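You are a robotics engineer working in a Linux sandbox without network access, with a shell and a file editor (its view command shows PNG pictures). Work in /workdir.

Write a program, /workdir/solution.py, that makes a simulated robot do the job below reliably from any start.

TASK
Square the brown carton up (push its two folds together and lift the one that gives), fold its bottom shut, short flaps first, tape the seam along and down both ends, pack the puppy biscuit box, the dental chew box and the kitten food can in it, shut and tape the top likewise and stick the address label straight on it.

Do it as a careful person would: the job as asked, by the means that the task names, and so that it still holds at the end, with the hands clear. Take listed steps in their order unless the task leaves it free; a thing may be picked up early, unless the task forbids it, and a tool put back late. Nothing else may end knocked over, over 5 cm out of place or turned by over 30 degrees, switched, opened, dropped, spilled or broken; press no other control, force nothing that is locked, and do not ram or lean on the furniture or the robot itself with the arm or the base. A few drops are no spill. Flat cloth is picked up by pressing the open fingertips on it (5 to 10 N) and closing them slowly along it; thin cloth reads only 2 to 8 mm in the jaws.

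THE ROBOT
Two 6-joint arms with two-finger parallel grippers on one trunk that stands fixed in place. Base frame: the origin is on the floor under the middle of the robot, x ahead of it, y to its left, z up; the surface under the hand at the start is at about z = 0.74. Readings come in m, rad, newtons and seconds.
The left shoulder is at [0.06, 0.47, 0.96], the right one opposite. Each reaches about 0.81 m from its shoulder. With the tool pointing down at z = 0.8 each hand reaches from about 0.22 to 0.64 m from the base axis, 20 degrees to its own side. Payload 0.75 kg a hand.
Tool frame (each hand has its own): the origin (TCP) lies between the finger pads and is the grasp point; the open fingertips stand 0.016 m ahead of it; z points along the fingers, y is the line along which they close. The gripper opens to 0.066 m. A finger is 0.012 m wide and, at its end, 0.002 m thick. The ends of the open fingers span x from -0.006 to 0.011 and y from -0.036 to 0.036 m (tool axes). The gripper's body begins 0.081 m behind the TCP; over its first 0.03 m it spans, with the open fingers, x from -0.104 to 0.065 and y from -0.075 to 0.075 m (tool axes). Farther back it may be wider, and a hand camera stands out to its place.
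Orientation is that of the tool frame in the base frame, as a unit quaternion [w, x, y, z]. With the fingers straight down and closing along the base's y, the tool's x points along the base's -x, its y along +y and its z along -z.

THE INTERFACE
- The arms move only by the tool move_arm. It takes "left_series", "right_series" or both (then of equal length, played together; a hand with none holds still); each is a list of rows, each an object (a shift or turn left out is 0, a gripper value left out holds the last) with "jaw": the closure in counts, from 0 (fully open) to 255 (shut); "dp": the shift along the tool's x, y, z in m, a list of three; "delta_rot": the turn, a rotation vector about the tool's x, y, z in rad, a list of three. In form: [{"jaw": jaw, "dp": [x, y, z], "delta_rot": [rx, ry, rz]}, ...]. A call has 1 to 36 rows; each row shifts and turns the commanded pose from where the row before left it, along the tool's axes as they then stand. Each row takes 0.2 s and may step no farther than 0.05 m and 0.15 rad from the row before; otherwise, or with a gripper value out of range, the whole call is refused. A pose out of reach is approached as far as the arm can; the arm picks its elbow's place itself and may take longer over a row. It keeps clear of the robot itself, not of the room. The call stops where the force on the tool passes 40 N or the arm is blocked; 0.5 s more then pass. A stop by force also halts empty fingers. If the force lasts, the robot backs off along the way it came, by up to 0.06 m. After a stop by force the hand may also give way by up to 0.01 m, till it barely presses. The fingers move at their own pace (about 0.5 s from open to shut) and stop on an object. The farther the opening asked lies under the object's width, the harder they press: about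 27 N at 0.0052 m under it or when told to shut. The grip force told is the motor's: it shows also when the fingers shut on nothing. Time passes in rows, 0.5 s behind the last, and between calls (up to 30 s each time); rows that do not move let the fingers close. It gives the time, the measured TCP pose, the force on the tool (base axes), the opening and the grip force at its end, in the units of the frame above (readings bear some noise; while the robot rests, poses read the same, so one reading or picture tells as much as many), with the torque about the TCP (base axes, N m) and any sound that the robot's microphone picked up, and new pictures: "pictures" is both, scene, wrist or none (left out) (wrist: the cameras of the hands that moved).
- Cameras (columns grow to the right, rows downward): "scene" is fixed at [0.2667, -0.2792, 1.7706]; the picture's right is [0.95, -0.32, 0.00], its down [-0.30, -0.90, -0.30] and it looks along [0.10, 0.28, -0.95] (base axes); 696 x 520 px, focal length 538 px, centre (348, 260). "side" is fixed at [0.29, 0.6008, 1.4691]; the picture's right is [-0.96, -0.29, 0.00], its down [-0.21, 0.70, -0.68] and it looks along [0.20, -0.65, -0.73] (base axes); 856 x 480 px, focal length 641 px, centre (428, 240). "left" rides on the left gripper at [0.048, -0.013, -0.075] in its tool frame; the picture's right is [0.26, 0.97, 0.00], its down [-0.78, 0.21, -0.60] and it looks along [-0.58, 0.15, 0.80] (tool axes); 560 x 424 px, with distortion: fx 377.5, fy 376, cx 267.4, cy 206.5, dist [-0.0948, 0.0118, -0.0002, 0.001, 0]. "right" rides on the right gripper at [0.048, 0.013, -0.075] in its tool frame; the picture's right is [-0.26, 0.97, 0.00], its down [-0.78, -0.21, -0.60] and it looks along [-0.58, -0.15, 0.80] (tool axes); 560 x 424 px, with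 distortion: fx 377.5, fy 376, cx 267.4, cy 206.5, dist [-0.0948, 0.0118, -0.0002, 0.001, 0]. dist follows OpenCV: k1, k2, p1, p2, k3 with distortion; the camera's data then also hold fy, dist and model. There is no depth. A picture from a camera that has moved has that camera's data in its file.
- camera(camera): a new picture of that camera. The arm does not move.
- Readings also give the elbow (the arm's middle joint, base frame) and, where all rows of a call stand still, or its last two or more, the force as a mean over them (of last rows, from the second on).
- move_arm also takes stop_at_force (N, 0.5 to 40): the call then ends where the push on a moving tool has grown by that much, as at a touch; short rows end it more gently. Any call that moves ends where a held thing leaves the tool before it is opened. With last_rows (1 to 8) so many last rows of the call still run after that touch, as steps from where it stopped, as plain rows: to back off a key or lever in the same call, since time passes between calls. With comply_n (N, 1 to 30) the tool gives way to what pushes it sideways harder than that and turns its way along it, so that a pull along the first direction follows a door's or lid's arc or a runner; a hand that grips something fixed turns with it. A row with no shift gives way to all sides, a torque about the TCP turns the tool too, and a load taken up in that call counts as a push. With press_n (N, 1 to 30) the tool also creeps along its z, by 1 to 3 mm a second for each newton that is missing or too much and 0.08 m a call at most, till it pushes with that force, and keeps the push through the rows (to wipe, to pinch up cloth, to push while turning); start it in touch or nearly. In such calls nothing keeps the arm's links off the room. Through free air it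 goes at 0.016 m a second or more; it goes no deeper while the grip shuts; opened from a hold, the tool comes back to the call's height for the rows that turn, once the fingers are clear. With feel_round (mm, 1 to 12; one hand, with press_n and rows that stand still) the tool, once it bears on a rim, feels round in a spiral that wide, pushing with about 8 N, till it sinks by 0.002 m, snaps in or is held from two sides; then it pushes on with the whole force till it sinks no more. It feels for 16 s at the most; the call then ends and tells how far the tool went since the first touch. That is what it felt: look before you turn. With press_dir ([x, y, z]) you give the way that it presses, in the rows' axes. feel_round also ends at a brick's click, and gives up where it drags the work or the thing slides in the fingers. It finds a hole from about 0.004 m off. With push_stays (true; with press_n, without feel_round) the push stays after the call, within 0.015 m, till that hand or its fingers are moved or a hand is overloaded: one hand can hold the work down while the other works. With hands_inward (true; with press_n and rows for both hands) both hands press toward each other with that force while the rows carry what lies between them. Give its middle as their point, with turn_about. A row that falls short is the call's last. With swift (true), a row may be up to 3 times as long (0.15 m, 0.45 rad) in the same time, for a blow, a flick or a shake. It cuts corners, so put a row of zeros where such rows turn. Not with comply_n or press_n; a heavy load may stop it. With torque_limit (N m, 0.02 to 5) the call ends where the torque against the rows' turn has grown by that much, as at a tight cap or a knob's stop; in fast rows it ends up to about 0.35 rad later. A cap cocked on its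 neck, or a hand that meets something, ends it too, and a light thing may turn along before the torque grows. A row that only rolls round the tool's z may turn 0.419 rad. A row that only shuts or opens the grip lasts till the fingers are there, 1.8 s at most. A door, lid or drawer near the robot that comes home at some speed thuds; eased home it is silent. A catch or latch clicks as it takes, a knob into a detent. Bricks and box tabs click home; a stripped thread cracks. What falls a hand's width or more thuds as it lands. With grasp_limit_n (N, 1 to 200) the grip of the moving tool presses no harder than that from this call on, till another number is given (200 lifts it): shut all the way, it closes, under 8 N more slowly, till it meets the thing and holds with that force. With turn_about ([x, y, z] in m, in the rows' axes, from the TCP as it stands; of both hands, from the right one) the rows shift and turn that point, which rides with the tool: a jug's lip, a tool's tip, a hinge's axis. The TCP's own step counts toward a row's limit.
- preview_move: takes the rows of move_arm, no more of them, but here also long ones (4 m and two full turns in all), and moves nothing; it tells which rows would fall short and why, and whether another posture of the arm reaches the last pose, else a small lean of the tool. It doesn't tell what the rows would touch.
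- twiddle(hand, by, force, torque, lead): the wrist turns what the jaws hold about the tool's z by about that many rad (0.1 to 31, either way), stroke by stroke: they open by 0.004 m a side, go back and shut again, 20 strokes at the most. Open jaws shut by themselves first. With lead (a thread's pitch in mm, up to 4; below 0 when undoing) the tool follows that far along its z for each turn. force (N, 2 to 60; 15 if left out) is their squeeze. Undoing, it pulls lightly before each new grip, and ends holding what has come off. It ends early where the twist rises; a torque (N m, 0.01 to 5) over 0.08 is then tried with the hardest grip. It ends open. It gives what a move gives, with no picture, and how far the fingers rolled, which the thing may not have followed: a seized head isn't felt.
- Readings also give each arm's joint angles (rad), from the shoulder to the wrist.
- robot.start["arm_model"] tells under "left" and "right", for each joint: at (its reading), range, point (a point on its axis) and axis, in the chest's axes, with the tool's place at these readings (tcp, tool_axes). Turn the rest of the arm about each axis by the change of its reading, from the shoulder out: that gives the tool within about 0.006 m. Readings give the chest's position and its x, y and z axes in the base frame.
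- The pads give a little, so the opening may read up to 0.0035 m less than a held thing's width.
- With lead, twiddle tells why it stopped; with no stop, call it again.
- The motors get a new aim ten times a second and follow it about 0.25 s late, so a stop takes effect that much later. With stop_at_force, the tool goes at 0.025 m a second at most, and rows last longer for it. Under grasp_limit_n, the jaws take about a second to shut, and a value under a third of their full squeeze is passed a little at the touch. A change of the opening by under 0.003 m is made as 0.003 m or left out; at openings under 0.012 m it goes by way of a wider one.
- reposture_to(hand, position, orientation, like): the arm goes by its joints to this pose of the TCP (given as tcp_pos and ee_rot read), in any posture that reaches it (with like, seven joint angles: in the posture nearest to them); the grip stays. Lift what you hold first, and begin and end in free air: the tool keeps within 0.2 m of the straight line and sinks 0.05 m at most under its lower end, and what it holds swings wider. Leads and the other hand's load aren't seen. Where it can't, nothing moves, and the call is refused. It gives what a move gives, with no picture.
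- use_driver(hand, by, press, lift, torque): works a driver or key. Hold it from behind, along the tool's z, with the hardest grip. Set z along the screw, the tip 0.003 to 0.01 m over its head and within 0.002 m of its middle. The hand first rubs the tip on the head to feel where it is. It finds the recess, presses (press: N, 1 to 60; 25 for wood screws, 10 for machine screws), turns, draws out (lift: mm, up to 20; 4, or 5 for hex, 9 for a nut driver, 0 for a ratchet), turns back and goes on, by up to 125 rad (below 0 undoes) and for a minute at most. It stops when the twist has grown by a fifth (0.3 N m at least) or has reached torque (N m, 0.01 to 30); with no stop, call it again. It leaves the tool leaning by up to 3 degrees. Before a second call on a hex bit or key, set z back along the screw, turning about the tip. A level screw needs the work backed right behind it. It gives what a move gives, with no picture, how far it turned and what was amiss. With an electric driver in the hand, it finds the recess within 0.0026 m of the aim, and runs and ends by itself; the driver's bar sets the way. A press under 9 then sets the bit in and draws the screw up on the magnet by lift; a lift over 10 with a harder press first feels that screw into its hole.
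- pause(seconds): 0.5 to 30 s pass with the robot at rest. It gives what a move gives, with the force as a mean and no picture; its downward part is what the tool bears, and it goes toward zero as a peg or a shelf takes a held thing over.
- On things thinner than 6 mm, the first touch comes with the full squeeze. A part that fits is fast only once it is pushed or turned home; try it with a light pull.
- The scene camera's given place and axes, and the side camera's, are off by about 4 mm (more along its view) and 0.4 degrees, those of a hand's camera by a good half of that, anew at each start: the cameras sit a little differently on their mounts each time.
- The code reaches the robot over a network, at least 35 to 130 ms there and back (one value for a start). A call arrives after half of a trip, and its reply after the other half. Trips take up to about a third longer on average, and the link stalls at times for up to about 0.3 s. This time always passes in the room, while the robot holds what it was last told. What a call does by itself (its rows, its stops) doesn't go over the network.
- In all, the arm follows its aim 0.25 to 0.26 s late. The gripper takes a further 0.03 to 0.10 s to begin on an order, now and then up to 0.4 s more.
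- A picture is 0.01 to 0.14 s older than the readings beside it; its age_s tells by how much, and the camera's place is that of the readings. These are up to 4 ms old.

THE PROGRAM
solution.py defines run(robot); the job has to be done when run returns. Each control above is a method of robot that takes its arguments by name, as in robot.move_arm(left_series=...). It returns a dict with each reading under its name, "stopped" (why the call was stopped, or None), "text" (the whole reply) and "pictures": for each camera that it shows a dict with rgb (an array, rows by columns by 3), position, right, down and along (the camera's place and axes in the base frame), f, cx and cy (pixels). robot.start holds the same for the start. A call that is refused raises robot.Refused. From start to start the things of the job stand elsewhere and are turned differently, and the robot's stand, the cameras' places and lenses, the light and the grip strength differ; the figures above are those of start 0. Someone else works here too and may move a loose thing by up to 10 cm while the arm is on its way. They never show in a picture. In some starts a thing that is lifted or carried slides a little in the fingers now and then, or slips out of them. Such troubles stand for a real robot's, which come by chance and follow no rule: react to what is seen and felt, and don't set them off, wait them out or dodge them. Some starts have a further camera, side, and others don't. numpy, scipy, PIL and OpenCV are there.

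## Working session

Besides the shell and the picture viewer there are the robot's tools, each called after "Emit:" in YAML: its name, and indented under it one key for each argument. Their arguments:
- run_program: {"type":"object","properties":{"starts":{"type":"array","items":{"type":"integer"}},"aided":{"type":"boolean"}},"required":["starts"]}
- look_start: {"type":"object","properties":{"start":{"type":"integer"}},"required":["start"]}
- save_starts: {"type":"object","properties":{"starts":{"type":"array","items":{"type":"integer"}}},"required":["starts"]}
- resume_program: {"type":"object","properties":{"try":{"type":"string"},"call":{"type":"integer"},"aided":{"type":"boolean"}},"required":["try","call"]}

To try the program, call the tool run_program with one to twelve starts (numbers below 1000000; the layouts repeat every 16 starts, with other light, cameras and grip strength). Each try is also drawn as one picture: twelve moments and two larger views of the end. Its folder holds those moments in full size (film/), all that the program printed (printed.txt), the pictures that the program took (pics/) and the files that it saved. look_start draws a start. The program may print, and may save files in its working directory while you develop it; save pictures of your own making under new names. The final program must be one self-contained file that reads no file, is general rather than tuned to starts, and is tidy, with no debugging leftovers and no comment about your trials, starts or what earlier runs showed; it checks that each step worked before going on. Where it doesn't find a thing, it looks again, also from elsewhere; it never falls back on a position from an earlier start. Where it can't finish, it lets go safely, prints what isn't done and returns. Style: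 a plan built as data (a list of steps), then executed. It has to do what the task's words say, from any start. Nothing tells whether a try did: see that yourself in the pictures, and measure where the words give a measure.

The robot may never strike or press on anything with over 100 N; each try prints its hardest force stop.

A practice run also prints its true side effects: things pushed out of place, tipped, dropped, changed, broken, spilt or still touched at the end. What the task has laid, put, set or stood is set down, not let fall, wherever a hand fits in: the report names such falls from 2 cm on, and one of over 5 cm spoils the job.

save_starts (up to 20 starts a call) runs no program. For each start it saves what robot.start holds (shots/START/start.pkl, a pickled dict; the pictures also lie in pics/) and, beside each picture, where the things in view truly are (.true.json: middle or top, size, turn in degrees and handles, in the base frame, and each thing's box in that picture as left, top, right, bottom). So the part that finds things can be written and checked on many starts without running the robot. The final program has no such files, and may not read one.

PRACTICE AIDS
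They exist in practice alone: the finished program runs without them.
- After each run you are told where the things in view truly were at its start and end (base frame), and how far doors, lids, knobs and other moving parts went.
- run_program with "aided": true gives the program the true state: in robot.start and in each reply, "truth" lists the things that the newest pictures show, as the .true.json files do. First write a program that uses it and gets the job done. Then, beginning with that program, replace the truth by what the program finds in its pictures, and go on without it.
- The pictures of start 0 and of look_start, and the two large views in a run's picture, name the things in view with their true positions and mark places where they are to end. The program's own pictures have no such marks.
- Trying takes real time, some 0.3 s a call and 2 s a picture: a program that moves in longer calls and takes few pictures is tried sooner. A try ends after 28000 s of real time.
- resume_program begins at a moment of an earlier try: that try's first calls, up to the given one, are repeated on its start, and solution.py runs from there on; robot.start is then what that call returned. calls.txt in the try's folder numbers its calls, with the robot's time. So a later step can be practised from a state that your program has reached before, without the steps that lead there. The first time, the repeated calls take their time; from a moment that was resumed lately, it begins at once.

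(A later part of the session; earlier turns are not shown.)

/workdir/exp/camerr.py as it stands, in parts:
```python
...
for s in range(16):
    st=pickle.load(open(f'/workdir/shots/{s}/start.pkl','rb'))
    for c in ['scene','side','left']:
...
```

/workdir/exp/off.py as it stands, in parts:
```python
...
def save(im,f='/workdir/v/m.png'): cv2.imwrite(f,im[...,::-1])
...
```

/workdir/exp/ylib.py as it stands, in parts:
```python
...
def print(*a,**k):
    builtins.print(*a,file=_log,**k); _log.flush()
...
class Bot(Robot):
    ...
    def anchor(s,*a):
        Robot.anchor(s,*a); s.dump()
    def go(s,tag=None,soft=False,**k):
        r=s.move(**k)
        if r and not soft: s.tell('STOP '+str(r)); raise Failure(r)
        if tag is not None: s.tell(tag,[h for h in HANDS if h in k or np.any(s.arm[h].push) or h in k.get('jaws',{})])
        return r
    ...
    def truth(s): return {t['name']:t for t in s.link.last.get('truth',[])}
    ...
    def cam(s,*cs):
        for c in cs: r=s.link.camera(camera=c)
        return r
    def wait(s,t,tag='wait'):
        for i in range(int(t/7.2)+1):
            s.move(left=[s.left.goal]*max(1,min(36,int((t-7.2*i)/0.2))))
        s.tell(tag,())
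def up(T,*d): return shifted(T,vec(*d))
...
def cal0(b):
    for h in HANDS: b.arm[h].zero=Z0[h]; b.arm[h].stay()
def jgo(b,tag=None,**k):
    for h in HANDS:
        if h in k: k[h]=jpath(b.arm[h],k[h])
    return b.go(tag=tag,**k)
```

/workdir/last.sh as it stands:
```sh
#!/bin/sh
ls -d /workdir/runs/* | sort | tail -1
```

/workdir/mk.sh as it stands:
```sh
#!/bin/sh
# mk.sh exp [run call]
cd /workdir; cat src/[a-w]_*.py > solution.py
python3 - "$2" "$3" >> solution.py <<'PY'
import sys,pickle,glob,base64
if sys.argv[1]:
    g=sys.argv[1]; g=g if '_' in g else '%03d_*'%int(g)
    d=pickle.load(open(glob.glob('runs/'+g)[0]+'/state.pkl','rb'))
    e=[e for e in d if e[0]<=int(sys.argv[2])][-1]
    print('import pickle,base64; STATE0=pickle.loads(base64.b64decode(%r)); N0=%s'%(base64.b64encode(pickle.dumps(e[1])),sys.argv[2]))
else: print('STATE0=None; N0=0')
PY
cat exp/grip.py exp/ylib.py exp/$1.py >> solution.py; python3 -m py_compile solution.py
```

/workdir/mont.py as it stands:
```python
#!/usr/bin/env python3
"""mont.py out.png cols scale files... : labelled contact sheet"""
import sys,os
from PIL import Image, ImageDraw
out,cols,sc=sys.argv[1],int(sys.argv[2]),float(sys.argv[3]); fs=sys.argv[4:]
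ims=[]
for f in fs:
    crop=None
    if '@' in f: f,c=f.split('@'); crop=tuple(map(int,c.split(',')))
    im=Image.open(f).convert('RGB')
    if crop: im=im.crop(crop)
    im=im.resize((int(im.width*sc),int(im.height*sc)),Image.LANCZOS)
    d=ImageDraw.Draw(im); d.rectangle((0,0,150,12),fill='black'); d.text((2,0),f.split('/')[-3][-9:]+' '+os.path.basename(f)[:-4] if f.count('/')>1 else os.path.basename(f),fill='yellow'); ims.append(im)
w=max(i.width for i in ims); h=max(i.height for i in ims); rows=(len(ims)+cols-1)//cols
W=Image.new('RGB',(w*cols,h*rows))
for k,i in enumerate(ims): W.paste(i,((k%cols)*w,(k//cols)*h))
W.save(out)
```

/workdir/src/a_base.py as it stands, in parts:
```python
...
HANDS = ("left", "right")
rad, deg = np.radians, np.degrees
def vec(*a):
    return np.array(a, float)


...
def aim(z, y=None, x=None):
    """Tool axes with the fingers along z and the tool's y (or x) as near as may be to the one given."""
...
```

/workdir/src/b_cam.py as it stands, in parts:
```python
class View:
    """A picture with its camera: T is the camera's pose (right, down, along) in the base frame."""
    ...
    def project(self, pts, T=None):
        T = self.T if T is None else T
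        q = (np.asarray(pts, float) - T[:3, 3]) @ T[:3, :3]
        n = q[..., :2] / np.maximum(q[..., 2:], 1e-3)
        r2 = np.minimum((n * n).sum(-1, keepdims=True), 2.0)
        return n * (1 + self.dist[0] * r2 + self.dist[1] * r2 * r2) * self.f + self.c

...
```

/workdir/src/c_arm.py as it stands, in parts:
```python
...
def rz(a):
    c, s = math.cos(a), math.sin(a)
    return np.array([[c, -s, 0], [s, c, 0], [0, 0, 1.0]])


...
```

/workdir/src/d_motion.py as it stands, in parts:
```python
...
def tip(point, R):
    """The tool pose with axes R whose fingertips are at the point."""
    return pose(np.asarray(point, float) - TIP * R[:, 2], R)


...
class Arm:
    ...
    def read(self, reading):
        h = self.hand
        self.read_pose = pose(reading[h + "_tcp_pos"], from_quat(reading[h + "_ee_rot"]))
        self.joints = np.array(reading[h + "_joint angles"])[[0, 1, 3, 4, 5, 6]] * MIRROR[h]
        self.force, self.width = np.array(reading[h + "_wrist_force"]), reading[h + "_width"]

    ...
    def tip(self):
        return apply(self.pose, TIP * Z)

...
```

```bash
cd /workdir; d=$(./last.sh); cat $d/log.txt; ./mont.py v/m.png 3 0.6 $(ls $d/pics/*.png | tail -n +5)
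```

```text
[4] low t=10.6 C[0.46, -0.113, 0.742] yaw-90.0 tilt0 bw=178.0 lw=2.0 
      l tip[ 0.317 -0.04   0.749] e[ 0.  0. -1.] r[ 0.2  0.  -0.1] F[-0.3  4.4  2.2] w0.0
      r tip[ 0.343 -0.413  0.742] e[-2.  2. -2.] r[ 0.   0.4 -0. ] F[-2.8 -1.5  3.9] w0.0
[5] in t=12.1 C[0.46, -0.113, 0.742] yaw-90.0 tilt0 bw=178.0 lw=2.0 
      l tip[ 0.328 -0.039  0.749] e[ 0.  1. -1.] r[-0.1  0.1 -0.1] F[-0.8  3.6  1.9] w0.0
[6] pin t=13.5 C[0.46, -0.113, 0.742] yaw-90.0 tilt0 bw=178.0 lw=2.0 
      l tip[ 0.326 -0.039  0.745] e[-1.  1. -2.] r[ 0.2  0.  -0.2] F[-0.3  1.  16.5] w0.0
[8] under t=15.7 C[0.461, -0.112, 0.742] yaw-90.0 tilt0 bw=178.0 lw=2.0 
      l tip[ 0.326 -0.039  0.745] e[-1.  1. -2.] r[ 0.2 -0.  -0.3] F[-2.1  0.8 18.4] w0.0
      r tip[ 0.346 -0.396  0.744] e[ 1. -1.  0.] r[0.2 0.1 0. ] F[ 1.9 -0.4 -3.1] w0.0
[9] arc 10 t=17.9 C[0.463, -0.109, 0.742] yaw-91.0 tilt0 bw=178.0 lw=2.0 
      l tip[ 0.326 -0.039  0.745] e[-1.  1. -2.] r[ 0.2 -0.  -0.3] F[-1.6  0.7 17.3] w0.0
      r tip[ 0.346 -0.388  0.767] e[1. 2. 1.] r[ 0.2 -0.3  0.3] F[ 2.1 -0.2 -2.4] w0.0
[10] arc 30 t=20.9 C[0.463, -0.109, 0.742] yaw-91.0 tilt0 bw=178.0 lw=2.0 
      l tip[ 0.326 -0.039  0.745] e[-1.  1. -2.] r[ 0.2 -0.  -0.3] F[-0.9  0.3 18.8] w0.0
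      r tip[ 0.345 -0.367  0.818] e[-0.  1.  1.] r[0.3 0.1 0.2] F[-0.7 -0.8 -2.8] w0.0
[11] arc 45 t=24.0 C[0.463, -0.109, 0.742] yaw-91.0 tilt0 bw=178.0 lw=2.0 
      l tip[ 0.326 -0.039  0.745] e[-1.  0. -2.] r[ 0.2 -0.1 -0.3] F[-0.5  1.4 18.4] w0.0
      r tip[ 0.345 -0.341  0.848] e[-0.  0. -0.] r[0.1 0.3 0.2] F[ 0.5 -0.4 -2.6] w0.0
[12] arc 60 t=27.0 C[0.463, -0.109, 0.742] yaw-91.0 tilt0 bw=178.0 lw=2.0 
      l tip[ 0.326 -0.039  0.745] e[-1.  0. -2.] r[ 0.2 -0.1 -0.3] F[-0.8  1.1 17.1] w0.0
      r tip[ 0.343 -0.308  0.872] e[-2.  0.  1.] r[ 0.1 -0.   0.1] F[-0.2 -0.2 -2.3] w0.0
[13] arc 70 t=29.2 C[0.463, -0.109, 0.742] yaw-91.0 tilt0 bw=178.0 lw=2.0 
      l tip[ 0.326 -0.039  0.745] e[-1.  0. -2.] r[ 0.2 -0.1 -0.3] F[-0.4  0.8 18.2] w0.0
      r tip[ 0.344 -0.284  0.881] e[-1.  0.  0.] r[-0.   0.1  0.2] F[-0.7 -0.7 -2.4] w0.0
[14] arc 78 t=31.5 C[0.463, -0.109, 0.742] yaw-91.0 tilt0 bw=178.0 lw=2.0 
      l tip[ 0.326 -0.039  0.745] e[-1.  0. -2.] r[ 0.2 -0.1 -0.3] F[-0.1  0.8 17.5] w0.0
      r tip[ 0.345 -0.263  0.886] e[ 0.  1. -0.] r[0.2 0.  0.3] F[-2.8 -1.5  0.7] w0.0
[16] unpin t=33.0 C[0.463, -0.109, 0.742] yaw-91.0 tilt0 bw=178.0 lw=2.0 
      l tip[ 0.325 -0.039  0.752] e[-1.  1. -1.] r[ 0.3  0.2 -0.4] F[ 0.9 -2.2 -2.6] w0.0
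      r tip[ 0.345 -0.263  0.885] e[ 0.  0. -1.] r[0.1 0.  0.2] F[-2.  -0.4  0.7] w0.0
[17] wait t=36.7 C[0.463, -0.109, 0.742] yaw-91.0 tilt0 bw=178.0 lw=2.0 
```

View /workdir/v/m.png

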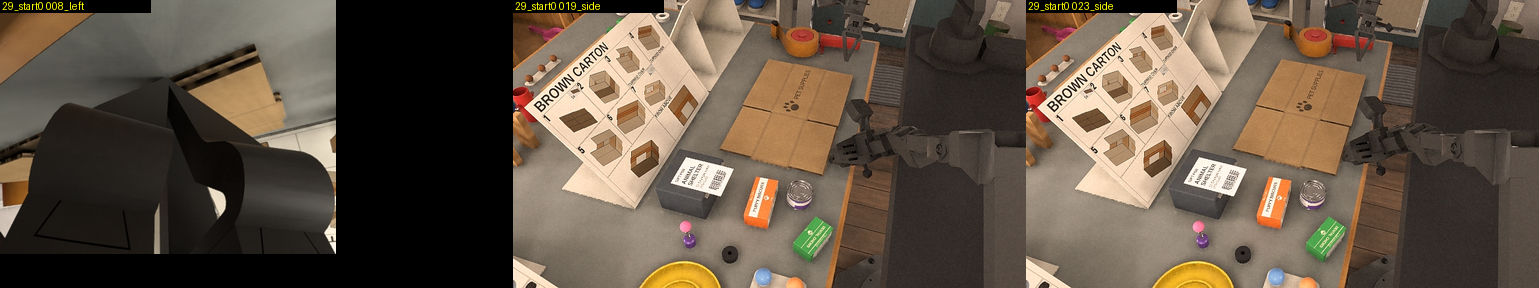

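```bash
cd /workdir; cat > exp/e25.py <<'E'
def main(b):
    cal0(b)
    for h in HANDS: b.anchor(h)
    RL=aim([0,-0.5,-1],x=-Y); RR=aim([0,0.5,-1],x=-Y); x=0.44
    jgo(b,None,left=tip([x,0.02,0.80],RL),right=tip([x,-0.415,0.80],RR),jaws={'left':0,'right':0})
    print(b.left.q,b.right.q)
    b.go('low',left=tip([x,0.018,0.743],RL),right=tip([x,-0.415,0.749],RR),speed=0.01)
    b.go('in',left=tip([x,0.0095,0.7415],RL),right=tip([x,-0.4055,0.749],RR),push={'left':[0,0,-3]},speed=0.003)
    for F in (8,16,24):
        b.go(f'F{F}',push={'left':[0,-F,-3],'right':[0,F,0]})
        b.go(f'up',right=tip([x,-0.4055,0.757],RR),push={'left':[0,-F,-3],'right':[0,F,0]},speed=0.002)
        b.wait(2)
        if F==16: b.cam('left','right')
        if b.truth()['brown carton left wall']['now']>3.5: break
        b.go(right=tip([x,-0.4055,0.749],RR),speed=0.003)
    for t in (10,20,30):
        b.go(f'arc {t}',right=tip([x,-0.233-0.1725*math.cos(rad(t)),0.743+0.1725*math.sin(rad(t))],RR),push={'left':[0,-8,-3],'right':[0,8,0]},speed=0.005)
    b.cam('side')
E
./mk.sh e25
```

```text
(no output)
```

Emit:
run_program:
  starts: [0]
  aided: true

```text
start 0: the program ran to its end; ended at 27 s after 13 calls; force stops 0; side effects: wj carton right is still touched; wj carton back is still touched; wj carton left is still touched; picture: runs/030_start0/film.png
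truly, at the start (base frame, m): brown carton middle [0.46, -0.113, 0.742], turned -90.0 degrees; puppy biscuit box middle [0.445, 0.137, 0.759], turned -86.0 degrees; brown carton inside top [0.415, -0.113, 0.828], turned -90.0 degrees; dental chew box middle [0.316, 0.192, 0.756], turned 68.0 degrees; kitten food can middle [0.369, 0.095, 0.759], turned -88.0 degrees; address label middle [0.575, 0.147, 0.815], turned -90.0 degrees; brown carton left bottom flap middle [0.37, -0.077, 0.749], turned to 0.0 degrees (shut 90.0, open 0.0); brown carton front bottom flap middle [0.366, -0.113, 0.742], turned to 0.0 degrees (shut 90.0, open 0.0); brown carton left wall middle [0.46, -0.077, 0.749], turned to 2.0 degrees (shut 90.0, open 0.0); orange ball middle [0.327, 0.301, 0.762], turned -90.0 degrees; brown carton back bottom flap middle [0.366, -0.282, 0.752], turned to 0.0 degrees (shut 90.0, open 0.0); blue ball middle [0.389, 0.301, 0.762], turned -90.0 degrees; brown carton back wall middle [0.46, -0.282, 0.752], turned to 178.0 degrees (shut 90.0, open 0.0); brown carton left top flap middle [0.55, -0.077, 0.749], turned to 0.0 degrees (shut 90.0, open 0.0); brown carton front top flap middle [0.554, -0.113, 0.742], turned to 0.0 degrees (shut 90.0, open 0.0); thumb nut middle [0.47, 0.27, 0.747], turned -90.0 degrees
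truly, at the end (base frame, m): brown carton middle [0.462, -0.119, 0.743], turned -90.0 degrees; puppy biscuit box middle [0.445, 0.137, 0.759], turned -86.0 degrees; brown carton inside top [0.417, -0.119, 0.829], turned -90.0 degrees; dental chew box middle [0.316, 0.192, 0.756], turned 68.0 degrees; kitten food can middle [0.369, 0.095, 0.759], turned -88.0 degrees; address label middle [0.575, 0.147, 0.815], turned -90.0 degrees; brown carton left wall middle [0.462, -0.07, 0.792], turned to 32.0 degrees (shut 90.0, open 0.0); brown carton right wall middle [0.46, -0.313, 0.787], turned to 32.0 degrees (shut 90.0, open 0.0); brown carton left bottom flap middle [0.372, -0.07, 0.792], turned to 0.0 degrees (shut 90.0, open 0.0); brown carton right bottom flap middle [0.37, -0.312, 0.787], turned to -0.0 degrees (shut 90.0, open 0.0); brown carton back wall middle [0.461, -0.264, 0.836], turned to 148.0 degrees (shut 90.0, open 0.0); brown carton left top flap middle [0.552, -0.071, 0.792], turned to 0.0 degrees (shut 90.0, open 0.0); brown carton right top flap middle [0.55, -0.313, 0.787], turned to -0.0 degrees (shut 90.0, open 0.0); brown carton back bottom flap middle [0.367, -0.263, 0.836], turned to 0.0 degrees (shut 90.0, open 0.0); red tape gun middle [0.474, -0.515, 0.769], turned 5.0 degrees; brown carton front bottom flap middle [0.368, -0.118, 0.743], turned to -0.0 degrees (shut 90.0, open 0.0)
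truly, parts that move: brown carton left bottom flap turns from 90 (shut) to 0 (open) degrees: 0 at the start, 0 to 0 on the way, 0 at the end; brown carton front bottom flap turns from 90 (shut) to 0 (open) degrees: 0 at the start, 0 to 0 on the way, -0 at the end; brown carton left wall turns from 90 (shut) to 0 (open) degrees: 2 at the start, 2 to 32 on the way, 32 at the end; brown carton back bottom flap turns from 90 (shut) to 0 (open) degrees: 0 at the start, 0 to 0 on the way, 0 at the end; brown carton back wall turns from 90 (shut) to 0 (open) degrees: 178 at the start, 148 to 178 on the way, 148 at the end; brown carton left top flap turns from 90 (shut) to 0 (open) degrees: 0 at the start, 0 to 0 on the way, 0 at the end; brown carton front top flap turns from 90 (shut) to 0 (open) degrees: 0 at the start, 0 to 0 on the way, 0 at the end; brown carton back top flap turns from 90 (shut) to 0 (open) degrees: 0 at the start, 0 to 0 on the way, 0 at the end
```

```bash
cd /workdir; d=$(./last.sh); cat $d/log.txt; ./mont.py v/m.png 3 0.6 $(ls $d/pics/*.png | tail -n +5)
```

```text
[-0.749  0.777  1.275 -0.465  0.818 -2.045] [-0.109  0.414  1.968  0.599  0.909 -2.09 ]
[5] low t=15.0 C[0.46, -0.113, 0.742] yaw-90.0 tilt0 bw=178.0 lw=2.0 
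      l tip[0.441 0.019 0.742] e[ 1.  1. -1.] r[0.2 0.1 0.3] F[-2.5  2.8  1.3] w0.0
      r tip[ 0.439 -0.415  0.748] e[-1.  0. -1.] r[-0.2  0.4  0.1] F[-0.5  1.1  1.3] w0.0
[6] in t=16.4 C[0.458, -0.117, 0.743] yaw-89.0 tilt0 bw=178.0 lw=2.0 
      l tip[0.441 0.011 0.742] e[1. 2. 0.] r[-0.1  0.1  0.2] F[-1.7  4.6  5.5] w0.0
      r tip[ 0.441 -0.407  0.748] e[ 1. -2. -1.] r[-0.3  0.2 -0.2] F[ 1.8 -2.2 -0.6] w0.0
[7] F8 t=17.4 C[0.461, -0.118, 0.743] yaw-90.0 tilt0 bw=178.0 lw=2.0 
      l tip[0.442 0.011 0.742] e[2. 1. 0.] r[ 0.  -0.2  0.1] F[-1.7 10.   5.9] w0.0
      r tip[ 0.44  -0.408  0.747] e[ 0. -2. -2.] r[-0.3  0.1 -0.3] F[  0.3 -10.2  -0.2] w0.0
[8] up t=18.9 C[0.461, -0.118, 0.743] yaw-90.0 tilt1 bw=176.1 lw=3.9 
      l tip[0.443 0.01  0.742] e[3. 1. 0.] r[-0.2 -0.2  0.3] F[-0.3  8.9  3.7] w0.0
      r tip[ 0.44  -0.407  0.757] e[-0. -2. -0.] r[-0.1  0.3 -0.1] F[ 1.3 -8.8 -2.9] w0.0
[9] wait t=21.5 C[0.461, -0.118, 0.743] yaw-90.0 tilt1 bw=176.0 lw=4.0 
[10] arc 10 t=22.9 C[0.461, -0.119, 0.745] yaw-90.0 tilt1 bw=172.1 lw=7.9 
      l tip[0.443 0.01  0.742] e[3. 1. 0.] r[-0.2 -0.2  0.3] F[-1.3  9.9  5.6] w0.0
      r tip[ 0.441 -0.406  0.773] e[ 1. -3.  0.] r[-0.1  0.1 -0.4] F[ 2.1 -9.3 -2.2] w0.0
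[11] arc 20 t=25.0 C[0.462, -0.119, 0.743] yaw-90.0 tilt0 bw=158.8 lw=21.2 
      l tip[0.443 0.01  0.742] e[3. 0. 1.] r[-0.2 -0.3  0.3] F[-1.  10.2  6.8] w0.0
      r tip[ 0.441 -0.397  0.804] e[ 1. -2.  2.] r[ 0.1 -0.1 -0.5] F[-0.1 -9.5 -1.2] w0.0
[12] arc 30 t=27.0 C[0.462, -0.119, 0.743] yaw-90.0 tilt0 bw=148.0 lw=32.0 
      l tip[0.443 0.01  0.741] e[ 3.  1. -0.] r[-0.2 -0.2  0.3] F[-0.7 10.4  6.6] w0.0
      r tip[ 0.443 -0.383  0.833] e[ 2. -1.  3.] r[ 0.3 -0.6 -0.2] F[-1.  -8.8  0.3] w0.0
```

View /workdir/v/m.png

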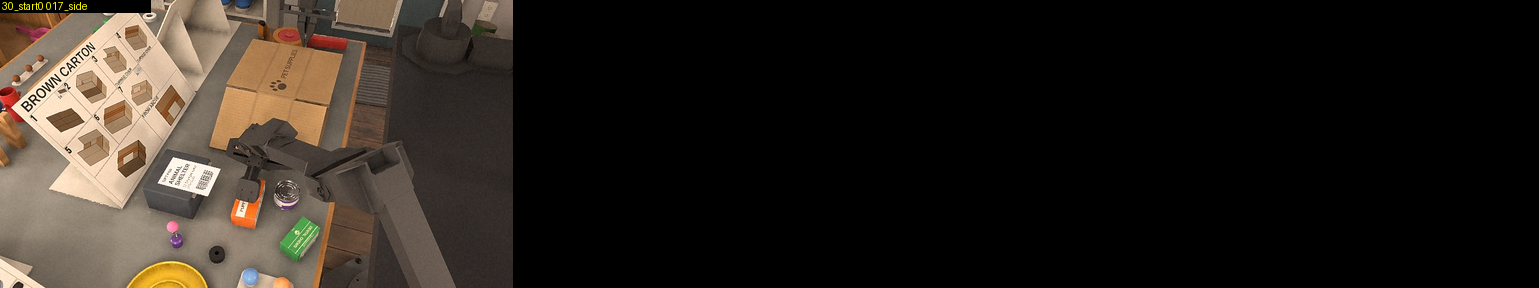

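```bash
cd /workdir; cat > exp/e26.py <<'E'
def main(b):
    x=0.44
    def st(t,shift,tilt):
        return tip([x,0.0095-shift,0.7415+0.001*(tilt-0.5)],aim([0,-tilt,-1],x=-Y)),tip([x,-0.233-shift-0.1725*math.cos(rad(t))-0.004*math.sin(rad(t)),0.743+0.1725*math.sin(rad(t))],aim([0,tilt,-1],x=-Y))
    def go(tag,ts,F=4):
        S=[st(t,np.interp(t,[30,70],[0,0.07]),np.interp(t,[50,80],[0.5,1.0])) for t in ts]
        b.go(tag,left=[s[0] for s in S],right=[s[1] for s in S],push={'left':[0,-F,-1],'right':[0,F,0]},speed=0.008)
    go('60',range(35,61,5)); go('80',range(65,81,5),2); go('90',(85,90),1.5); b.cam('side'); go('100',(95,100),1.5); b.wait(2)
    b.cam('side')
    go('back 80',range(95,79,-5),0); b.wait(2)
    go('back 60',range(75,59,-5),0); b.wait(2)
E
./mk.sh e26 30 13
```

```text
(no output)
```

Emit:
resume_program:
  try: "030_start0"
  call: 13
  aided: true

```text
start 0: the program ran to its end; ended at 48 s after 11 calls; force stops 0; side effects: wj carton back is still touched; picture: runs/031_start0/film.png
truly, at the start (base frame, m): brown carton middle [0.46, -0.113, 0.742], turned -90.0 degrees; puppy biscuit box middle [0.445, 0.137, 0.759], turned -86.0 degrees; brown carton inside top [0.415, -0.113, 0.828], turned -90.0 degrees; dental chew box middle [0.316, 0.192, 0.756], turned 68.0 degrees; kitten food can middle [0.369, 0.095, 0.759], turned -88.0 degrees; address label middle [0.575, 0.147, 0.815], turned -90.0 degrees; brown carton left bottom flap middle [0.37, -0.077, 0.749], turned to 0.0 degrees (shut 90.0, open 0.0); brown carton front bottom flap middle [0.366, -0.113, 0.742], turned to 0.0 degrees (shut 90.0, open 0.0); brown carton left wall middle [0.46, -0.077, 0.749], turned to 2.0 degrees (shut 90.0,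 open 0.0); orange ball middle [0.327, 0.301, 0.762], turned -90.0 degrees; brown carton back bottom flap middle [0.366, -0.282, 0.752], turned to 0.0 degrees (shut 90.0, open 0.0); blue ball middle [0.389, 0.301, 0.762], turned -90.0 degrees; brown carton back wall middle [0.46, -0.282, 0.752], turned to 178.0 degrees (shut 90.0, open 0.0); brown carton left top flap middle [0.55, -0.077, 0.749], turned to 0.0 degrees (shut 90.0, open 0.0); brown carton front top flap middle [0.554, -0.113, 0.742], turned to 0.0 degrees (shut 90.0, open 0.0); thumb nut middle [0.47, 0.27, 0.747], turned -90.0 degrees
truly, at the end (base frame, m): brown carton middle [0.466, -0.185, 0.742], turned -91.0 degrees; puppy biscuit box middle [0.445, 0.131, 0.759], turned -86.0 degrees; dental chew box middle [0.316, 0.192, 0.756], turned 68.0 degrees; kitten food can middle [0.369, 0.095, 0.759], turned -88.0 degrees; address label middle [0.575, 0.147, 0.815], turned -90.0 degrees; brown carton left wall middle [0.467, -0.1, 0.821], turned to 64.8 degrees (shut 90.0, open 0.0); brown carton right wall middle [0.464, -0.343, 0.82], turned to 64.8 degrees (shut 90.0, open 0.0); brown carton left bottom flap middle [0.377, -0.099, 0.821], turned to 0.0 degrees (shut 90.0, open 0.0); brown carton right bottom flap middle [0.374, -0.342, 0.82], turned to -0.0 degrees (shut 90.0, open 0.0); brown carton back wall middle [0.465, -0.257, 0.899], turned to 115.2 degrees (shut 90.0, open 0.0); brown carton left top flap middle [0.557, -0.101, 0.821], turned to 0.0 degrees (shut 90.0, open 0.0); brown carton back bottom flap middle [0.371, -0.256, 0.899], turned to 0.0 degrees (shut 90.0, open 0.0); brown carton right top flap middle [0.554, -0.344, 0.82], turned to -0.0 degrees (shut 90.0, open 0.0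); brown carton front bottom flap middle [0.372, -0.184, 0.742], turned to 0.0 degrees (shut 90.0, open 0.0); brown carton back top flap middle [0.559, -0.259, 0.899], turned to 0.0 degrees (shut 90.0, open 0.0); brown carton front top flap middle [0.56, -0.186, 0.742], turned to 0.2 degrees (shut 90.0, open 0.0)
truly, parts that move: brown carton left bottom flap turns from 90 (shut) to 0 (open) degrees: 0 at the start, 0 to 0 on the way, 0 at the end; brown carton front bottom flap turns from 90 (shut) to 0 (open) degrees: 0 at the start, 0 to 0 on the way, 0 at the end; brown carton left wall turns from 90 (shut) to 0 (open) degrees: 2 at the start, 2 to 112.2 on the way, 64.8 at the end; brown carton back bottom flap turns from 90 (shut) to 0 (open) degrees: 0 at the start, 0 to 0 on the way, 0 at the end; brown carton back wall turns from 90 (shut) to 0 (open) degrees: 178 at the start, 67.8 to 178 on the way, 115.2 at the end; brown carton left top flap turns from 90 (shut) to 0 (open) degrees: 0 at the start, 0 to 0 on the way, 0 at the end; brown carton front top flap turns from 90 (shut) to 0 (open) degrees: 0 at the start, 0 to 0.3 on the way, 0.2 at the end; brown carton back top flap turns from 90 (shut) to 0 (open) degrees: 0 at the start, 0 to 0 on the way, 0 at the end
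```

```bash
cd /workdir; d=$(./last.sh); cat $d/log.txt; ./mont.py v/m.png 2 0.6 $(ls $d/pics/*.png | tail -n 2)
```

```text
[14] 60 t=30.2 C[0.459, -0.173, 0.744] yaw-90.0 tilt1 bw=116.5 lw=63.6 
      l tip[ 0.44  -0.043  0.742] e[0. 0. 1.] r[ 0.2 -0.3 -0.1] F[-0.5  0.4  9.8] w0.0
      r tip[ 0.44  -0.371  0.894] e[0. 4. 2.] r[ 0.  -0.4  0.5] F[-0.5 -1.9 -2. ] w0.0
[15] 80 t=32.6 C[0.467, -0.192, 0.763] yaw-92.0 tilt10 bw=88.8 lw=91.2 
      l tip[ 0.453 -0.066  0.777] e[12. -5. 35.] r[-2.3 -1.9  0.8] F[ 0.3  5.4 17.4] w0.0
      r tip[ 0.44  -0.336  0.913] e[0. 1. 0.] r[ 0.1 -0.2  0.3] F[-0.2 -1.9  2.3] w0.0
[16] 90 t=34.2 C[0.467, -0.192, 0.764] yaw-92.0 tilt10 bw=78.6 lw=101.4 
      l tip[ 0.453 -0.066  0.778] e[13. -5. 36.] r[-2.5 -2.   0.8] F[-0.8  2.5 17.4] w0.0
      r tip[ 0.44  -0.306  0.916] e[-0.  1.  1.] r[-0.1  0.2 -0.2] F[ 1.9 -1.6 -1.5] w0.0
[18] 100 t=35.7 C[0.467, -0.192, 0.764] yaw-92.0 tilt11 bw=68.0 lw=112.0 rw=112.0 
      l tip[ 0.453 -0.066  0.778] e[13. -5. 36.] r[-2.6 -2.   0.8] F[-0.1  1.4 16.5] w0.0
      r tip[ 0.44  -0.276  0.913] e[0. 1. 1.] r[-0.1 -0.   0.3] F[-3.6 -1.   0.5] w0.0
[19] wait t=38.4 C[0.467, -0.193, 0.764] yaw-92.0 tilt11 bw=67.8 lw=112.2 rw=112.2 
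[21] back 80 t=40.7 C[0.467, -0.193, 0.763] yaw-92.0 tilt10 bw=89.0 lw=91.0 
      l tip[ 0.453 -0.066  0.778] e[13. -5. 35.] r[-2.6 -2.2  0.7] F[-0.4  1.4 15.3] w0.0
      r tip[ 0.441 -0.338  0.913] e[ 1. -1.  0.] r[-0.1  0.1 -0.3] F[-0.9 -0.3  2.3] w0.0
[22] wait t=43.4 C[0.467, -0.193, 0.763] yaw-92.0 tilt10 bw=89.1 lw=90.9 
[23] back 60 t=45.6 C[0.466, -0.186, 0.742] yaw-91.0 tilt0 bw=115.1 lw=64.9 
      l tip[ 0.44  -0.046  0.745] e[-0. -3.  3.] r[-0.6 -0.3 -0.4] F[ 2.9 -2.7 -1.9] w0.0
      r tip[ 0.443 -0.377  0.898] e[ 3. -2.  6.] r[ 0.1 -0.9 -0.3] F[ 1.2 -1.5  1.3] w0.0
[24] wait t=48.2 C[0.466, -0.185, 0.742] yaw-91.0 tilt0 bw=115.2 lw=64.8 
```

View /workdir/v/m.png

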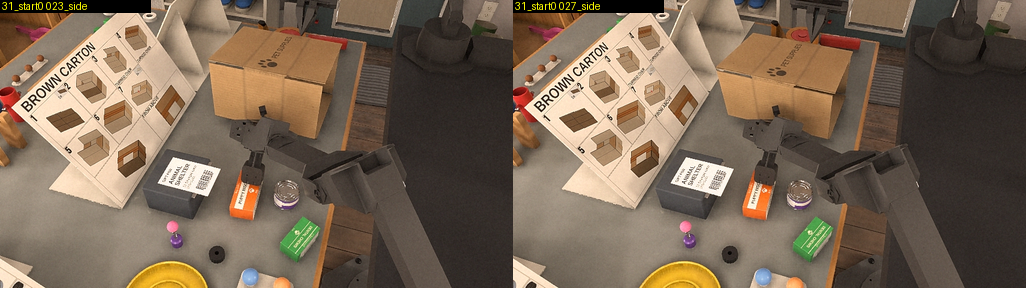

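```bash
cd /workdir; cat > exp/e27.py <<'E'
def main(b):
    cal0(b)
    for h in HANDS: b.anchor(h)
    RL=aim([0,-0.5,-1],x=-Y); RR=aim([0,0.5,-1],y=Y); x=0.45
    jgo(b,None,left=tip([x,0.02,0.80],RL),right=tip([x,-0.415,0.80],RR),jaws={'left':0,'right':0})
    b.go(left=tip([x,0.018,0.743],RL),right=tip([x,-0.415,0.749],RR),speed=0.01)
    b.go('in',left=tip([x,0.0095,0.7415],RL),right=tip([x,-0.4055,0.749],RR),push={'left':[0,0,-3]},speed=0.003)
    b.go('F',push={'left':[0,-12,-3],'right':[0,12,0]})
    def hinge(t,yA): return vec(x,yA-0.24-0.17*math.cos(rad(t)),0.744+0.17*math.sin(rad(t)))
    def cage(t,yA,w,extra=0.0):
        h=rad(t/2); d=vec(0,math.cos(h),-math.sin(h))
        return tip(hinge(t,yA)+d*(extra+(w/2-0.004/math.cos(h))/math.tan(h)),aim(d,y=Y+Z))
    b.go('lift',right=[tip(hinge(t,0.007)+vec(0,-0.0025,-0.001),RR) for t in (6,12,20,30)],speed=0.005)
    yA=lambda t: np.interp(t,[30,70],[0.007,-0.10])
    L=lambda t: tip([x,yA(t)+0.0025,0.7425],RL)
    ts=(40,50,60)
    b.go('60',left=[L(t) for t in ts],right=[tip(hinge(t,yA(t))+vec(0,-0.001,0),aim([0,np.interp(t,[30,60],[0.5,1.7]),-1],y=Y)) for t in ts],push={'left':[0,-2,-1],'right':[0,2,-0.5]},speed=0.008)
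    for w in (0.01,0.02,0.03,0.04): b.go(f'cage {w}',right=cage(60,yA(60),w),jaws={'right':w},speed=0.004)
    b.cam('side')
    ts=(70,80,90)
    b.go('90',left=[L(t) if t<75 else tip([x,-0.0975,0.7435],aim([0,-0.8,-1],x=-Y)) for t in ts],right=[cage(t,yA(t),0.04,0.001) for t in ts],push={'left':[0,-1,0],'right':[0,0,-4]},speed=0.008)
    b.go('leftaway',left=up(b.left.goal,0,0.06,0.06),push={'left':[0,0,0]})
    b.cam('side')
E
./mk.sh e27
```

```text
(no output)
```

Emit:
run_program:
  starts: [0]
  aided: true

```text
start 0: the program ran to its end; ended at 26 s after 13 calls; force stops 0; side effects: wj carton right is still touched; wj carton back is still touched; wj carton left is still touched; picture: runs/032_start0/film.png
truly, at the start (base frame, m): brown carton middle [0.46, -0.113, 0.742], turned -90.0 degrees; puppy biscuit box middle [0.445, 0.137, 0.759], turned -86.0 degrees; brown carton inside top [0.415, -0.113, 0.828], turned -90.0 degrees; dental chew box middle [0.316, 0.192, 0.756], turned 68.0 degrees; kitten food can middle [0.369, 0.095, 0.759], turned -88.0 degrees; address label middle [0.575, 0.147, 0.815], turned -90.0 degrees; brown carton left bottom flap middle [0.37, -0.077, 0.749], turned to 0.0 degrees (shut 90.0, open 0.0); brown carton front bottom flap middle [0.366, -0.113, 0.742], turned to 0.0 degrees (shut 90.0, open 0.0); brown carton left wall middle [0.46, -0.077, 0.749], turned to 2.0 degrees (shut 90.0, open 0.0); orange ball middle [0.327, 0.301, 0.762], turned -90.0 degrees; brown carton back bottom flap middle [0.366, -0.282, 0.752], turned to 0.0 degrees (shut 90.0, open 0.0); blue ball middle [0.389, 0.301, 0.762], turned -90.0 degrees; brown carton back wall middle [0.46, -0.282, 0.752], turned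 to 178.0 degrees (shut 90.0, open 0.0); brown carton left top flap middle [0.55, -0.077, 0.749], turned to 0.0 degrees (shut 90.0, open 0.0); brown carton front top flap middle [0.554, -0.113, 0.742], turned to 0.0 degrees (shut 90.0, open 0.0); thumb nut middle [0.47, 0.27, 0.747], turned -90.0 degrees
truly, at the end (base frame, m): brown carton middle [0.462, -0.198, 0.744], turned -91.0 degrees; puppy biscuit box middle [0.445, 0.137, 0.759], turned -86.0 degrees; dental chew box middle [0.316, 0.192, 0.756], turned 68.0 degrees; kitten food can middle [0.369, 0.095, 0.759], turned -88.0 degrees; address label middle [0.575, 0.147, 0.815], turned -90.0 degrees; brown carton right wall middle [0.46, -0.365, 0.817], turned to 58.0 degrees (shut 90.0, open 0.0); brown carton left wall middle [0.465, -0.121, 0.819], turned to 58.0 degrees (shut 90.0, open 0.0); brown carton right bottom flap middle [0.37, -0.363, 0.819], turned to -0.0 degrees (shut 90.0, open 0.0); brown carton back wall middle [0.463, -0.288, 0.892], turned to 122.0 degrees (shut 90.0, open 0.0); brown carton left bottom flap middle [0.375, -0.12, 0.821], turned to 0.0 degrees (shut 90.0, open 0.0); brown carton right top flap middle [0.55, -0.366, 0.815], turned to -0.0 degrees (shut 90.0, open 0.0); brown carton left top flap middle [0.555, -0.123, 0.817], turned to 0.0 degrees (shut 90.0, open 0.0); brown carton back bottom flap middle [0.37, -0.286, 0.894], turned to 0.0 degrees (shut 90.0, open 0.0); brown carton back top flap middle [0.557, -0.29, 0.89], turned to 0.0 degrees (shut 90.0, open 0.0); brown carton front bottom flap middle [0.368, -0.196, 0.746], turned to -0.0 degrees (shut 90.0, open 0.0); red tape gun middle [0.476, -0.517, 0.769], turned 4.0 degrees
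truly, parts that move: brown carton left bottom flap turns from 90 (shut) to 0 (open) degrees: 0 at the start, 0 to 0 on the way, 0 at the end; brown carton front bottom flap turns from 90 (shut) to 0 (open) degrees: 0 at the start, 0 to 0 on the way, -0 at the end; brown carton left wall turns from 90 (shut) to 0 (open) degrees: 2 at the start, 2 to 59.6 on the way, 58 at the end; brown carton back bottom flap turns from 90 (shut) to 0 (open) degrees: 0 at the start, 0 to 0 on the way, 0 at the end; brown carton back wall turns from 90 (shut) to 0 (open) degrees: 178 at the start, 120.4 to 178 on the way, 122 at the end; brown carton left top flap turns from 90 (shut) to 0 (open) degrees: 0 at the start, 0 to 0 on the way, 0 at the end; brown carton front top flap turns from 90 (shut) to 0 (open) degrees: 0 at the start, 0 to 0.6 on the way, 0.6 at the end; brown carton back top flap turns from 90 (shut) to 0 (open) degrees: 0 at the start, 0 to 0 on the way, 0 at the end
```

```bash
cd /workdir; d=$(./last.sh); cat $d/log.txt; ./mont.py v/m.png 2 0.6 $(ls $d/pics/*.png | tail -n 2)
```

```text
[5] in t=10.5 C[0.457, -0.119, 0.742] yaw-88.0 tilt0 bw=178.0 lw=2.0 
      l tip[0.452 0.011 0.742] e[2. 1. 1.] r[ 0.  -0.2 -0.1] F[-2.5  3.6  6.3] w0.0
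      r tip[ 0.451 -0.409  0.749] e[ 1. -3. -0.] r[-0.2 -0.1 -0.2] F[ 1.2 -2.   1.6] w0.0
[6] F t=11.8 C[0.461, -0.119, 0.743] yaw-91.0 tilt0 bw=178.0 lw=2.0 
      l tip[0.452 0.009 0.742] e[ 2. -0.  1.] r[-0.  -0.1  0. ] F[-0.4 14.3  4.5] w0.0
      r tip[ 0.451 -0.408  0.749] e[ 1. -2. -0.] r[-0.2  0.  -0.3] F[  0.9 -13.8   2.2] w0.0
[7] lift t=16.0 C[0.461, -0.12, 0.743] yaw-90.0 tilt0 bw=147.6 lw=32.4 
      l tip[0.452 0.01  0.741] e[ 2.  0. -0.] r[ 0.  0. -0.] F[-2.4 13.4  4.1] w0.0
      r tip[ 0.453 -0.382  0.834] e[3. 0. 6.] r[ 0.3 -0.5 -0.1] F[ -0.9 -10.7   2. ] w0.0
[8] 60 t=19.0 C[0.464, -0.195, 0.743] yaw-91.0 tilt1 bw=120.4 lw=59.6 
      l tip[ 0.456 -0.064  0.741] e[ 6.  6. -1.] r[0.3 0.1 0.4] F[-4.4  8.7  2.2] w0.0
      r tip[ 0.45  -0.4    0.891] e[-0. -1. -1.] r[ 0.   0.1 -0.2] F[-2.9 -1.7  1.7] w0.0
[9] cage 0.01 t=20.4 C[0.463, -0.197, 0.744] yaw-91.0 tilt1 bw=121.2 lw=58.8 
      l tip[ 0.456 -0.065  0.741] e[ 6.  5. -2.] r[0.3 0.1 0.4] F[-3.9  8.2  1.8] w0.0
      r tip[ 0.452 -0.401  0.891] e[ 2. -4.  0.] r[-0.1 -0.2 -0.4] F[ 0.2 -2.7  1.4] w0.0103
[10] cage 0.02 t=22.1 C[0.462, -0.198, 0.743] yaw-91.0 tilt1 bw=120.4 lw=59.6 
      l tip[ 0.454 -0.067  0.741] e[ 4.  4. -1.] r[0.2 0.  0.1] F[-3.8  8.6  2.7] w0.0
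      r tip[ 0.45  -0.392  0.885] e[-0. -2. -1.] r[-0.1  0.1  0. ] F[-0.4 -5.   3.4] w0.0206
[11] cage 0.03 t=23.9 C[0.462, -0.198, 0.743] yaw-91.0 tilt1 bw=121.2 lw=58.8 
      l tip[ 0.454 -0.067  0.741] e[ 4.  4. -2.] r[0.3 0.1 0.1] F[-3.6  7.3  2.9] w0.0
      r tip[ 0.45  -0.386  0.881] e[-0. -4. -1.] r[-0.1  0.3 -0.2] F[-0.7 -4.2  1.8] w0.031
[12] cage 0.04 t=25.6 C[0.462, -0.198, 0.744] yaw-91.0 tilt1 bw=122.0 lw=58.0 
      l tip[ 0.454 -0.067  0.742] e[ 4.  4. -1.] r[0.2 0.  0.1] F[-3.9  8.5  4.2] w0.0
      r tip[ 0.45  -0.379  0.878] e[ 0. -4. -0.] r[-0.3  0.2 -0.3] F[-0.3 -3.   1.9] w0.0413
FAIL the left arm cannot reach [ 0.45  -0.07   0.757]
```

View /workdir/v/m.png

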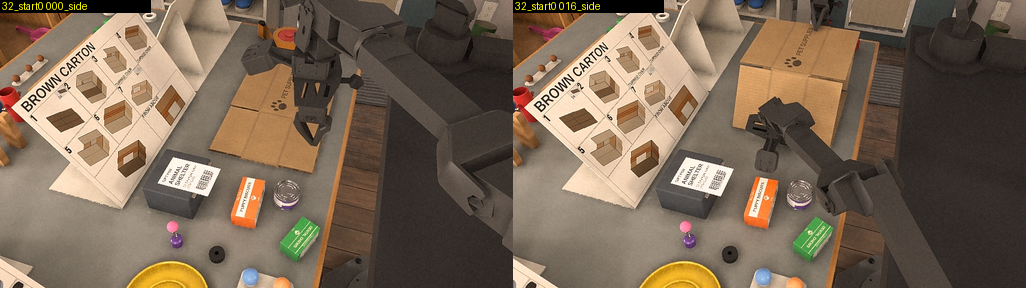

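```bash
cd /workdir; cat > exp/e28.py <<'E'
def main(b):
    x=0.45; yA=-0.078
    def hinge(t): return vec(x,yA-0.24-0.17*math.cos(rad(t)),0.744+0.17*math.sin(rad(t)))
    def cage(t,w=0.04,extra=0.001):
        h=rad(t/2); d=vec(0,math.cos(h),-math.sin(h))
        return tip(hinge(t)+d*(extra+(w/2-0.004/math.cos(h))/math.tan(h)),aim(d,y=Y+Z))
    def cage(t,w=0.04,extra=0.0):
        h=rad(t/2); d=vec(0,math.cos(h),-math.sin(h))
        return tip(hinge(t)+d*(extra+w/2/math.tan(h)-0.004/math.sin(h)),aim(d,y=Y+Z))
    b.go('90',left=tip([x,-0.073,0.744],aim([0,-0.8,-1],x=-Y)),right=[cage(t) for t in (70,80,88)],push={'left':[0,-1,0],'right':[0,0,-4]},speed=0.008)
    b.go('leftaway',left=up(b.left.goal,0,0.2,0.2),push={'left':[0,0,0]})
    b.cam('side')
    for top in (110,130,150):
        b.go(f'over {top}',right=[cage(t) for t in range(90,top+1,5)],push={'right':[0,0,-2]},speed=0.008)
        b.wait(2)
        for lo in range(top-20,89,-20): b.go(f'back {lo}',right=[cage(t) for t in range(lo+20,lo-1,-5)],push={'right':[0,0,0]},speed=0.008)
    b.cam('side')
E
./mk.sh e28 32 12
```

```text
(no output)
```

Emit:
resume_program:
  try: "032_start0"
  call: 12
  aided: true

```text
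start 0: the program ran to its end; ended at 28 s after 1 calls; force stops 0; side effects: wj carton right is still touched; wj carton left is still touched; wj biscuits is still touched; picture: runs/033_start0/film.png
truly, at the start (base frame, m): brown carton middle [0.46, -0.113, 0.742], turned -90.0 degrees; puppy biscuit box middle [0.445, 0.137, 0.759], turned -86.0 degrees; brown carton inside top [0.415, -0.113, 0.828], turned -90.0 degrees; dental chew box middle [0.316, 0.192, 0.756], turned 68.0 degrees; kitten food can middle [0.369, 0.095, 0.759], turned -88.0 degrees; address label middle [0.575, 0.147, 0.815], turned -90.0 degrees; brown carton left bottom flap middle [0.37, -0.077, 0.749], turned to 0.0 degrees (shut 90.0, open 0.0); brown carton front bottom flap middle [0.366, -0.113, 0.742], turned to 0.0 degrees (shut 90.0, open 0.0); brown carton left wall middle [0.46, -0.077, 0.749], turned to 2.0 degrees (shut 90.0, open 0.0); orange ball middle [0.327, 0.301, 0.762], turned -90.0 degrees; brown carton back bottom flap middle [0.366, -0.282, 0.752], turned to 0.0 degrees (shut 90.0, open 0.0); blue ball middle [0.389, 0.301, 0.762], turned -90.0 degrees; brown carton back wall middle [0.46, -0.282, 0.752], turned to 178.0 degrees (shut 90.0, open 0.0); brown carton left top flap middle [0.55, -0.077, 0.749], turned to 0.0 degrees (shut 90.0, open 0.0); brown carton front top flap middle [0.554, -0.113, 0.742], turned to 0.0 degrees (shut 90.0, open 0.0); thumb nut middle [0.47, 0.27, 0.747], turned -90.0 degrees
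truly, at the end (base frame, m): brown carton middle [0.466, -0.197, 0.751], turned -92.0 degrees; puppy biscuit box middle [0.446, 0.139, 0.759], turned -86.0 degrees; dental chew box middle [0.316, 0.192, 0.756], turned 68.0 degrees; kitten food can middle [0.369, 0.095, 0.759], turned -88.0 degrees; address label middle [0.575, 0.147, 0.815], turned -90.0 degrees; brown carton left wall middle [0.469, -0.1, 0.843], turned to 77.7 degrees (shut 90.0, open 0.0); brown carton right wall middle [0.462, -0.343, 0.825], turned to 77.7 degrees (shut 90.0, open 0.0); brown carton back wall middle [0.465, -0.245, 0.917], turned to 102.3 degrees (shut 90.0, open 0.0); brown carton left bottom flap middle [0.379, -0.097, 0.843], turned to 0.0 degrees (shut 90.0, open 0.0); brown carton right bottom flap middle [0.372, -0.34, 0.825], turned to -0.0 degrees (shut 90.0, open 0.0); brown carton right top flap middle [0.551, -0.345, 0.824], turned to -0.0 degrees (shut 90.0, open 0.0); brown carton left top flap middle [0.559, -0.103, 0.843], turned to 0.0 degrees (shut 90.0, open 0.0); brown carton back bottom flap middle [0.371, -0.243, 0.917], turned to 0.0 degrees (shut 90.0, open 0.0); brown carton back top flap middle [0.558, -0.248, 0.917], turned to 0.0 degrees (shut 90.0, open 0.0); brown carton front bottom flap middle [0.372, -0.194, 0.751], turned to -0.0 degrees (shut 90.0, open 0.0); brown carton front top flap middle [0.56, -0.2, 0.751], turned to 0.9 degrees (shut 90.0, open 0.0)
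truly, parts that move: brown carton left bottom flap turns from 90 (shut) to 0 (open) degrees: 0 at the start, 0 to 0 on the way, 0 at the end; brown carton front bottom flap turns from 90 (shut) to 0 (open) degrees: 0 at the start, 0 to 0 on the way, -0 at the end; brown carton left wall turns from 90 (shut) to 0 (open) degrees: 2 at the start, 2 to 79 on the way, 77.7 at the end; brown carton back bottom flap turns from 90 (shut) to 0 (open) degrees: 0 at the start, 0 to 0 on the way, 0 at the end; brown carton back wall turns from 90 (shut) to 0 (open) degrees: 178 at the start, 101 to 178 on the way, 102.3 at the end; brown carton left top flap turns from 90 (shut) to 0 (open) degrees: 0 at the start, 0 to 0 on the way, 0 at the end; brown carton front top flap turns from 90 (shut) to 0 (open) degrees: 0 at the start, 0 to 0.9 on the way, 0.9 at the end; brown carton back top flap turns from 90 (shut) to 0 (open) degrees: 0 at the start, 0 to 0 on the way, 0 at the end
```

```bash
cd /workdir; d=$(./last.sh); cat $d/log.txt; ./mont.py v/m.png 2 0.6 $(ls $d/pics/*.png | tail -n 2)
```

```text
   TXT 13 stopped in row 8 (right hand): the held thing left the tool; the commanded pose is now the measured one
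[13] STOP stopped in row 8 (right hand): the held thing left the tool; the commanded pose is now the measured one t=28.2 C[0.466, -0.197, 0.751] yaw-92.0 tilt4 bw=101.0 lw=79.0 
      l tip[ 0.459 -0.068  0.754] e[0. 0. 0.] r[0. 0. 0.] F[-0.8  0.9  6.2] w0.0
      r tip[ 0.453 -0.345  0.902] e[0. 0. 0.] r[0. 0. 0.] F[-1.2 -1.5  0. ] w0.0338
FAIL stopped in row 8 (right hand): the held thing left the tool; the commanded pose is now the measured onels: cannot access '/workdir/runs/033_start0/pics/*.png': No such file or directory
Traceback (most recent call last):
  File "/workdir/./mont.py", line 14, in <module>
    w=max(i.width for i in ims); h=max(i.height for i in ims); rows=(len(ims)+cols-1)//cols
ValueError: max() iterable argument is empty
```

View /workdir/v/m.png

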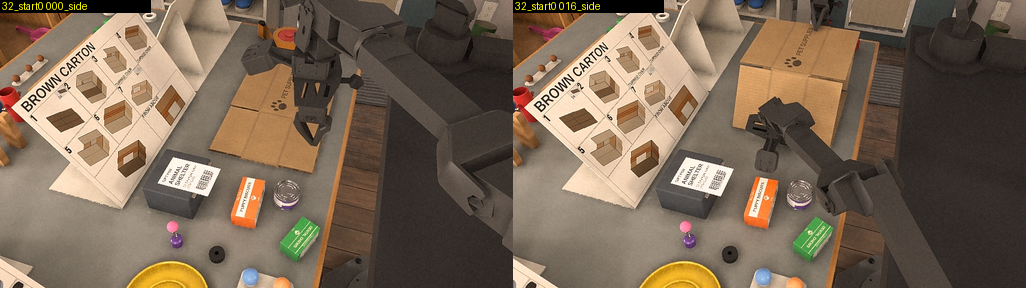

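```bash
cd /workdir; cat > /tmp/t.py <<'E'
exec(open('/workdir/exp/off.py').read())
import json
ims=[]
for s in range(16):
    st=pickle.load(open(f'/workdir/shots/{s}/start.pkl','rb'))
    acc=[]
    xs=np.arange(0.80,0.16,-0.0032); ys=np.arange(0.50,-0.70,-0.0032)
    P=np.stack(np.broadcast_arrays(xs[:,None],ys[None],0.745),-1)
    for c in ('scene','side'):
        V=View(st['pictures'][c]); m=V.project(P).astype(np.float32)
        acc.append(cv2.remap(cv2.GaussianBlur(V.rgb,(0,0),0.8),m[...,0],m[...,1],cv2.INTER_LINEAR).astype(float))
    im=np.where(acc[0].sum(-1,keepdims=True)>np.minimum(acc[1].sum(-1,keepdims=True),200),acc[0],acc[1]).astype(np.uint8).copy()
    px=lambda x,y:(int((0.50-y)/0.0032),int((0.80-x)/0.0032))
    T={}
    for f in glob.glob(f'/workdir/shots/{s}/pics/*.true.json'):
        d=json.load(open(f))
        for t in (d if isinstance(d,list) else d['things']): T[t['name']]=t
    for n,t in T.items():
        if 'size' in t and 'centre' in t:
            c=vec(*t['centre'][:2]); R=rz(rad(t['yaw']))[:2,:2]; hx,hy=t['size'][0]/2,t['size'][1]/2; o=vec(0,0)
            if n=='brown carton': hx,hy,o=0.205,0.1355,vec(0.085,0)
            pts=np.array([px(*(c+R@(o+vec(a*hx,b*hy)))) for a,b in ((1,1),(1,-1),(-1,-1),(-1,1))])
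            cv2.polylines(im,[pts],True,(255,255,0),1)
    for x in (0.3,0.4,0.5,0.6,0.7):
        for y in np.arange(-0.6,0.5,0.1): cv2.circle(im,px(x,y),2 if abs(y)<0.01 else 1,(0,255,255),-1)
    cv2.putText(im,str(s),(3,15),0,0.6,(255,0,0),2); ims.append(im)
save(np.vstack([np.hstack(ims[i:i+4]) for i in range(0,16,4)]))
E
python3 /tmp/t.py
```

```text
(no output)
```

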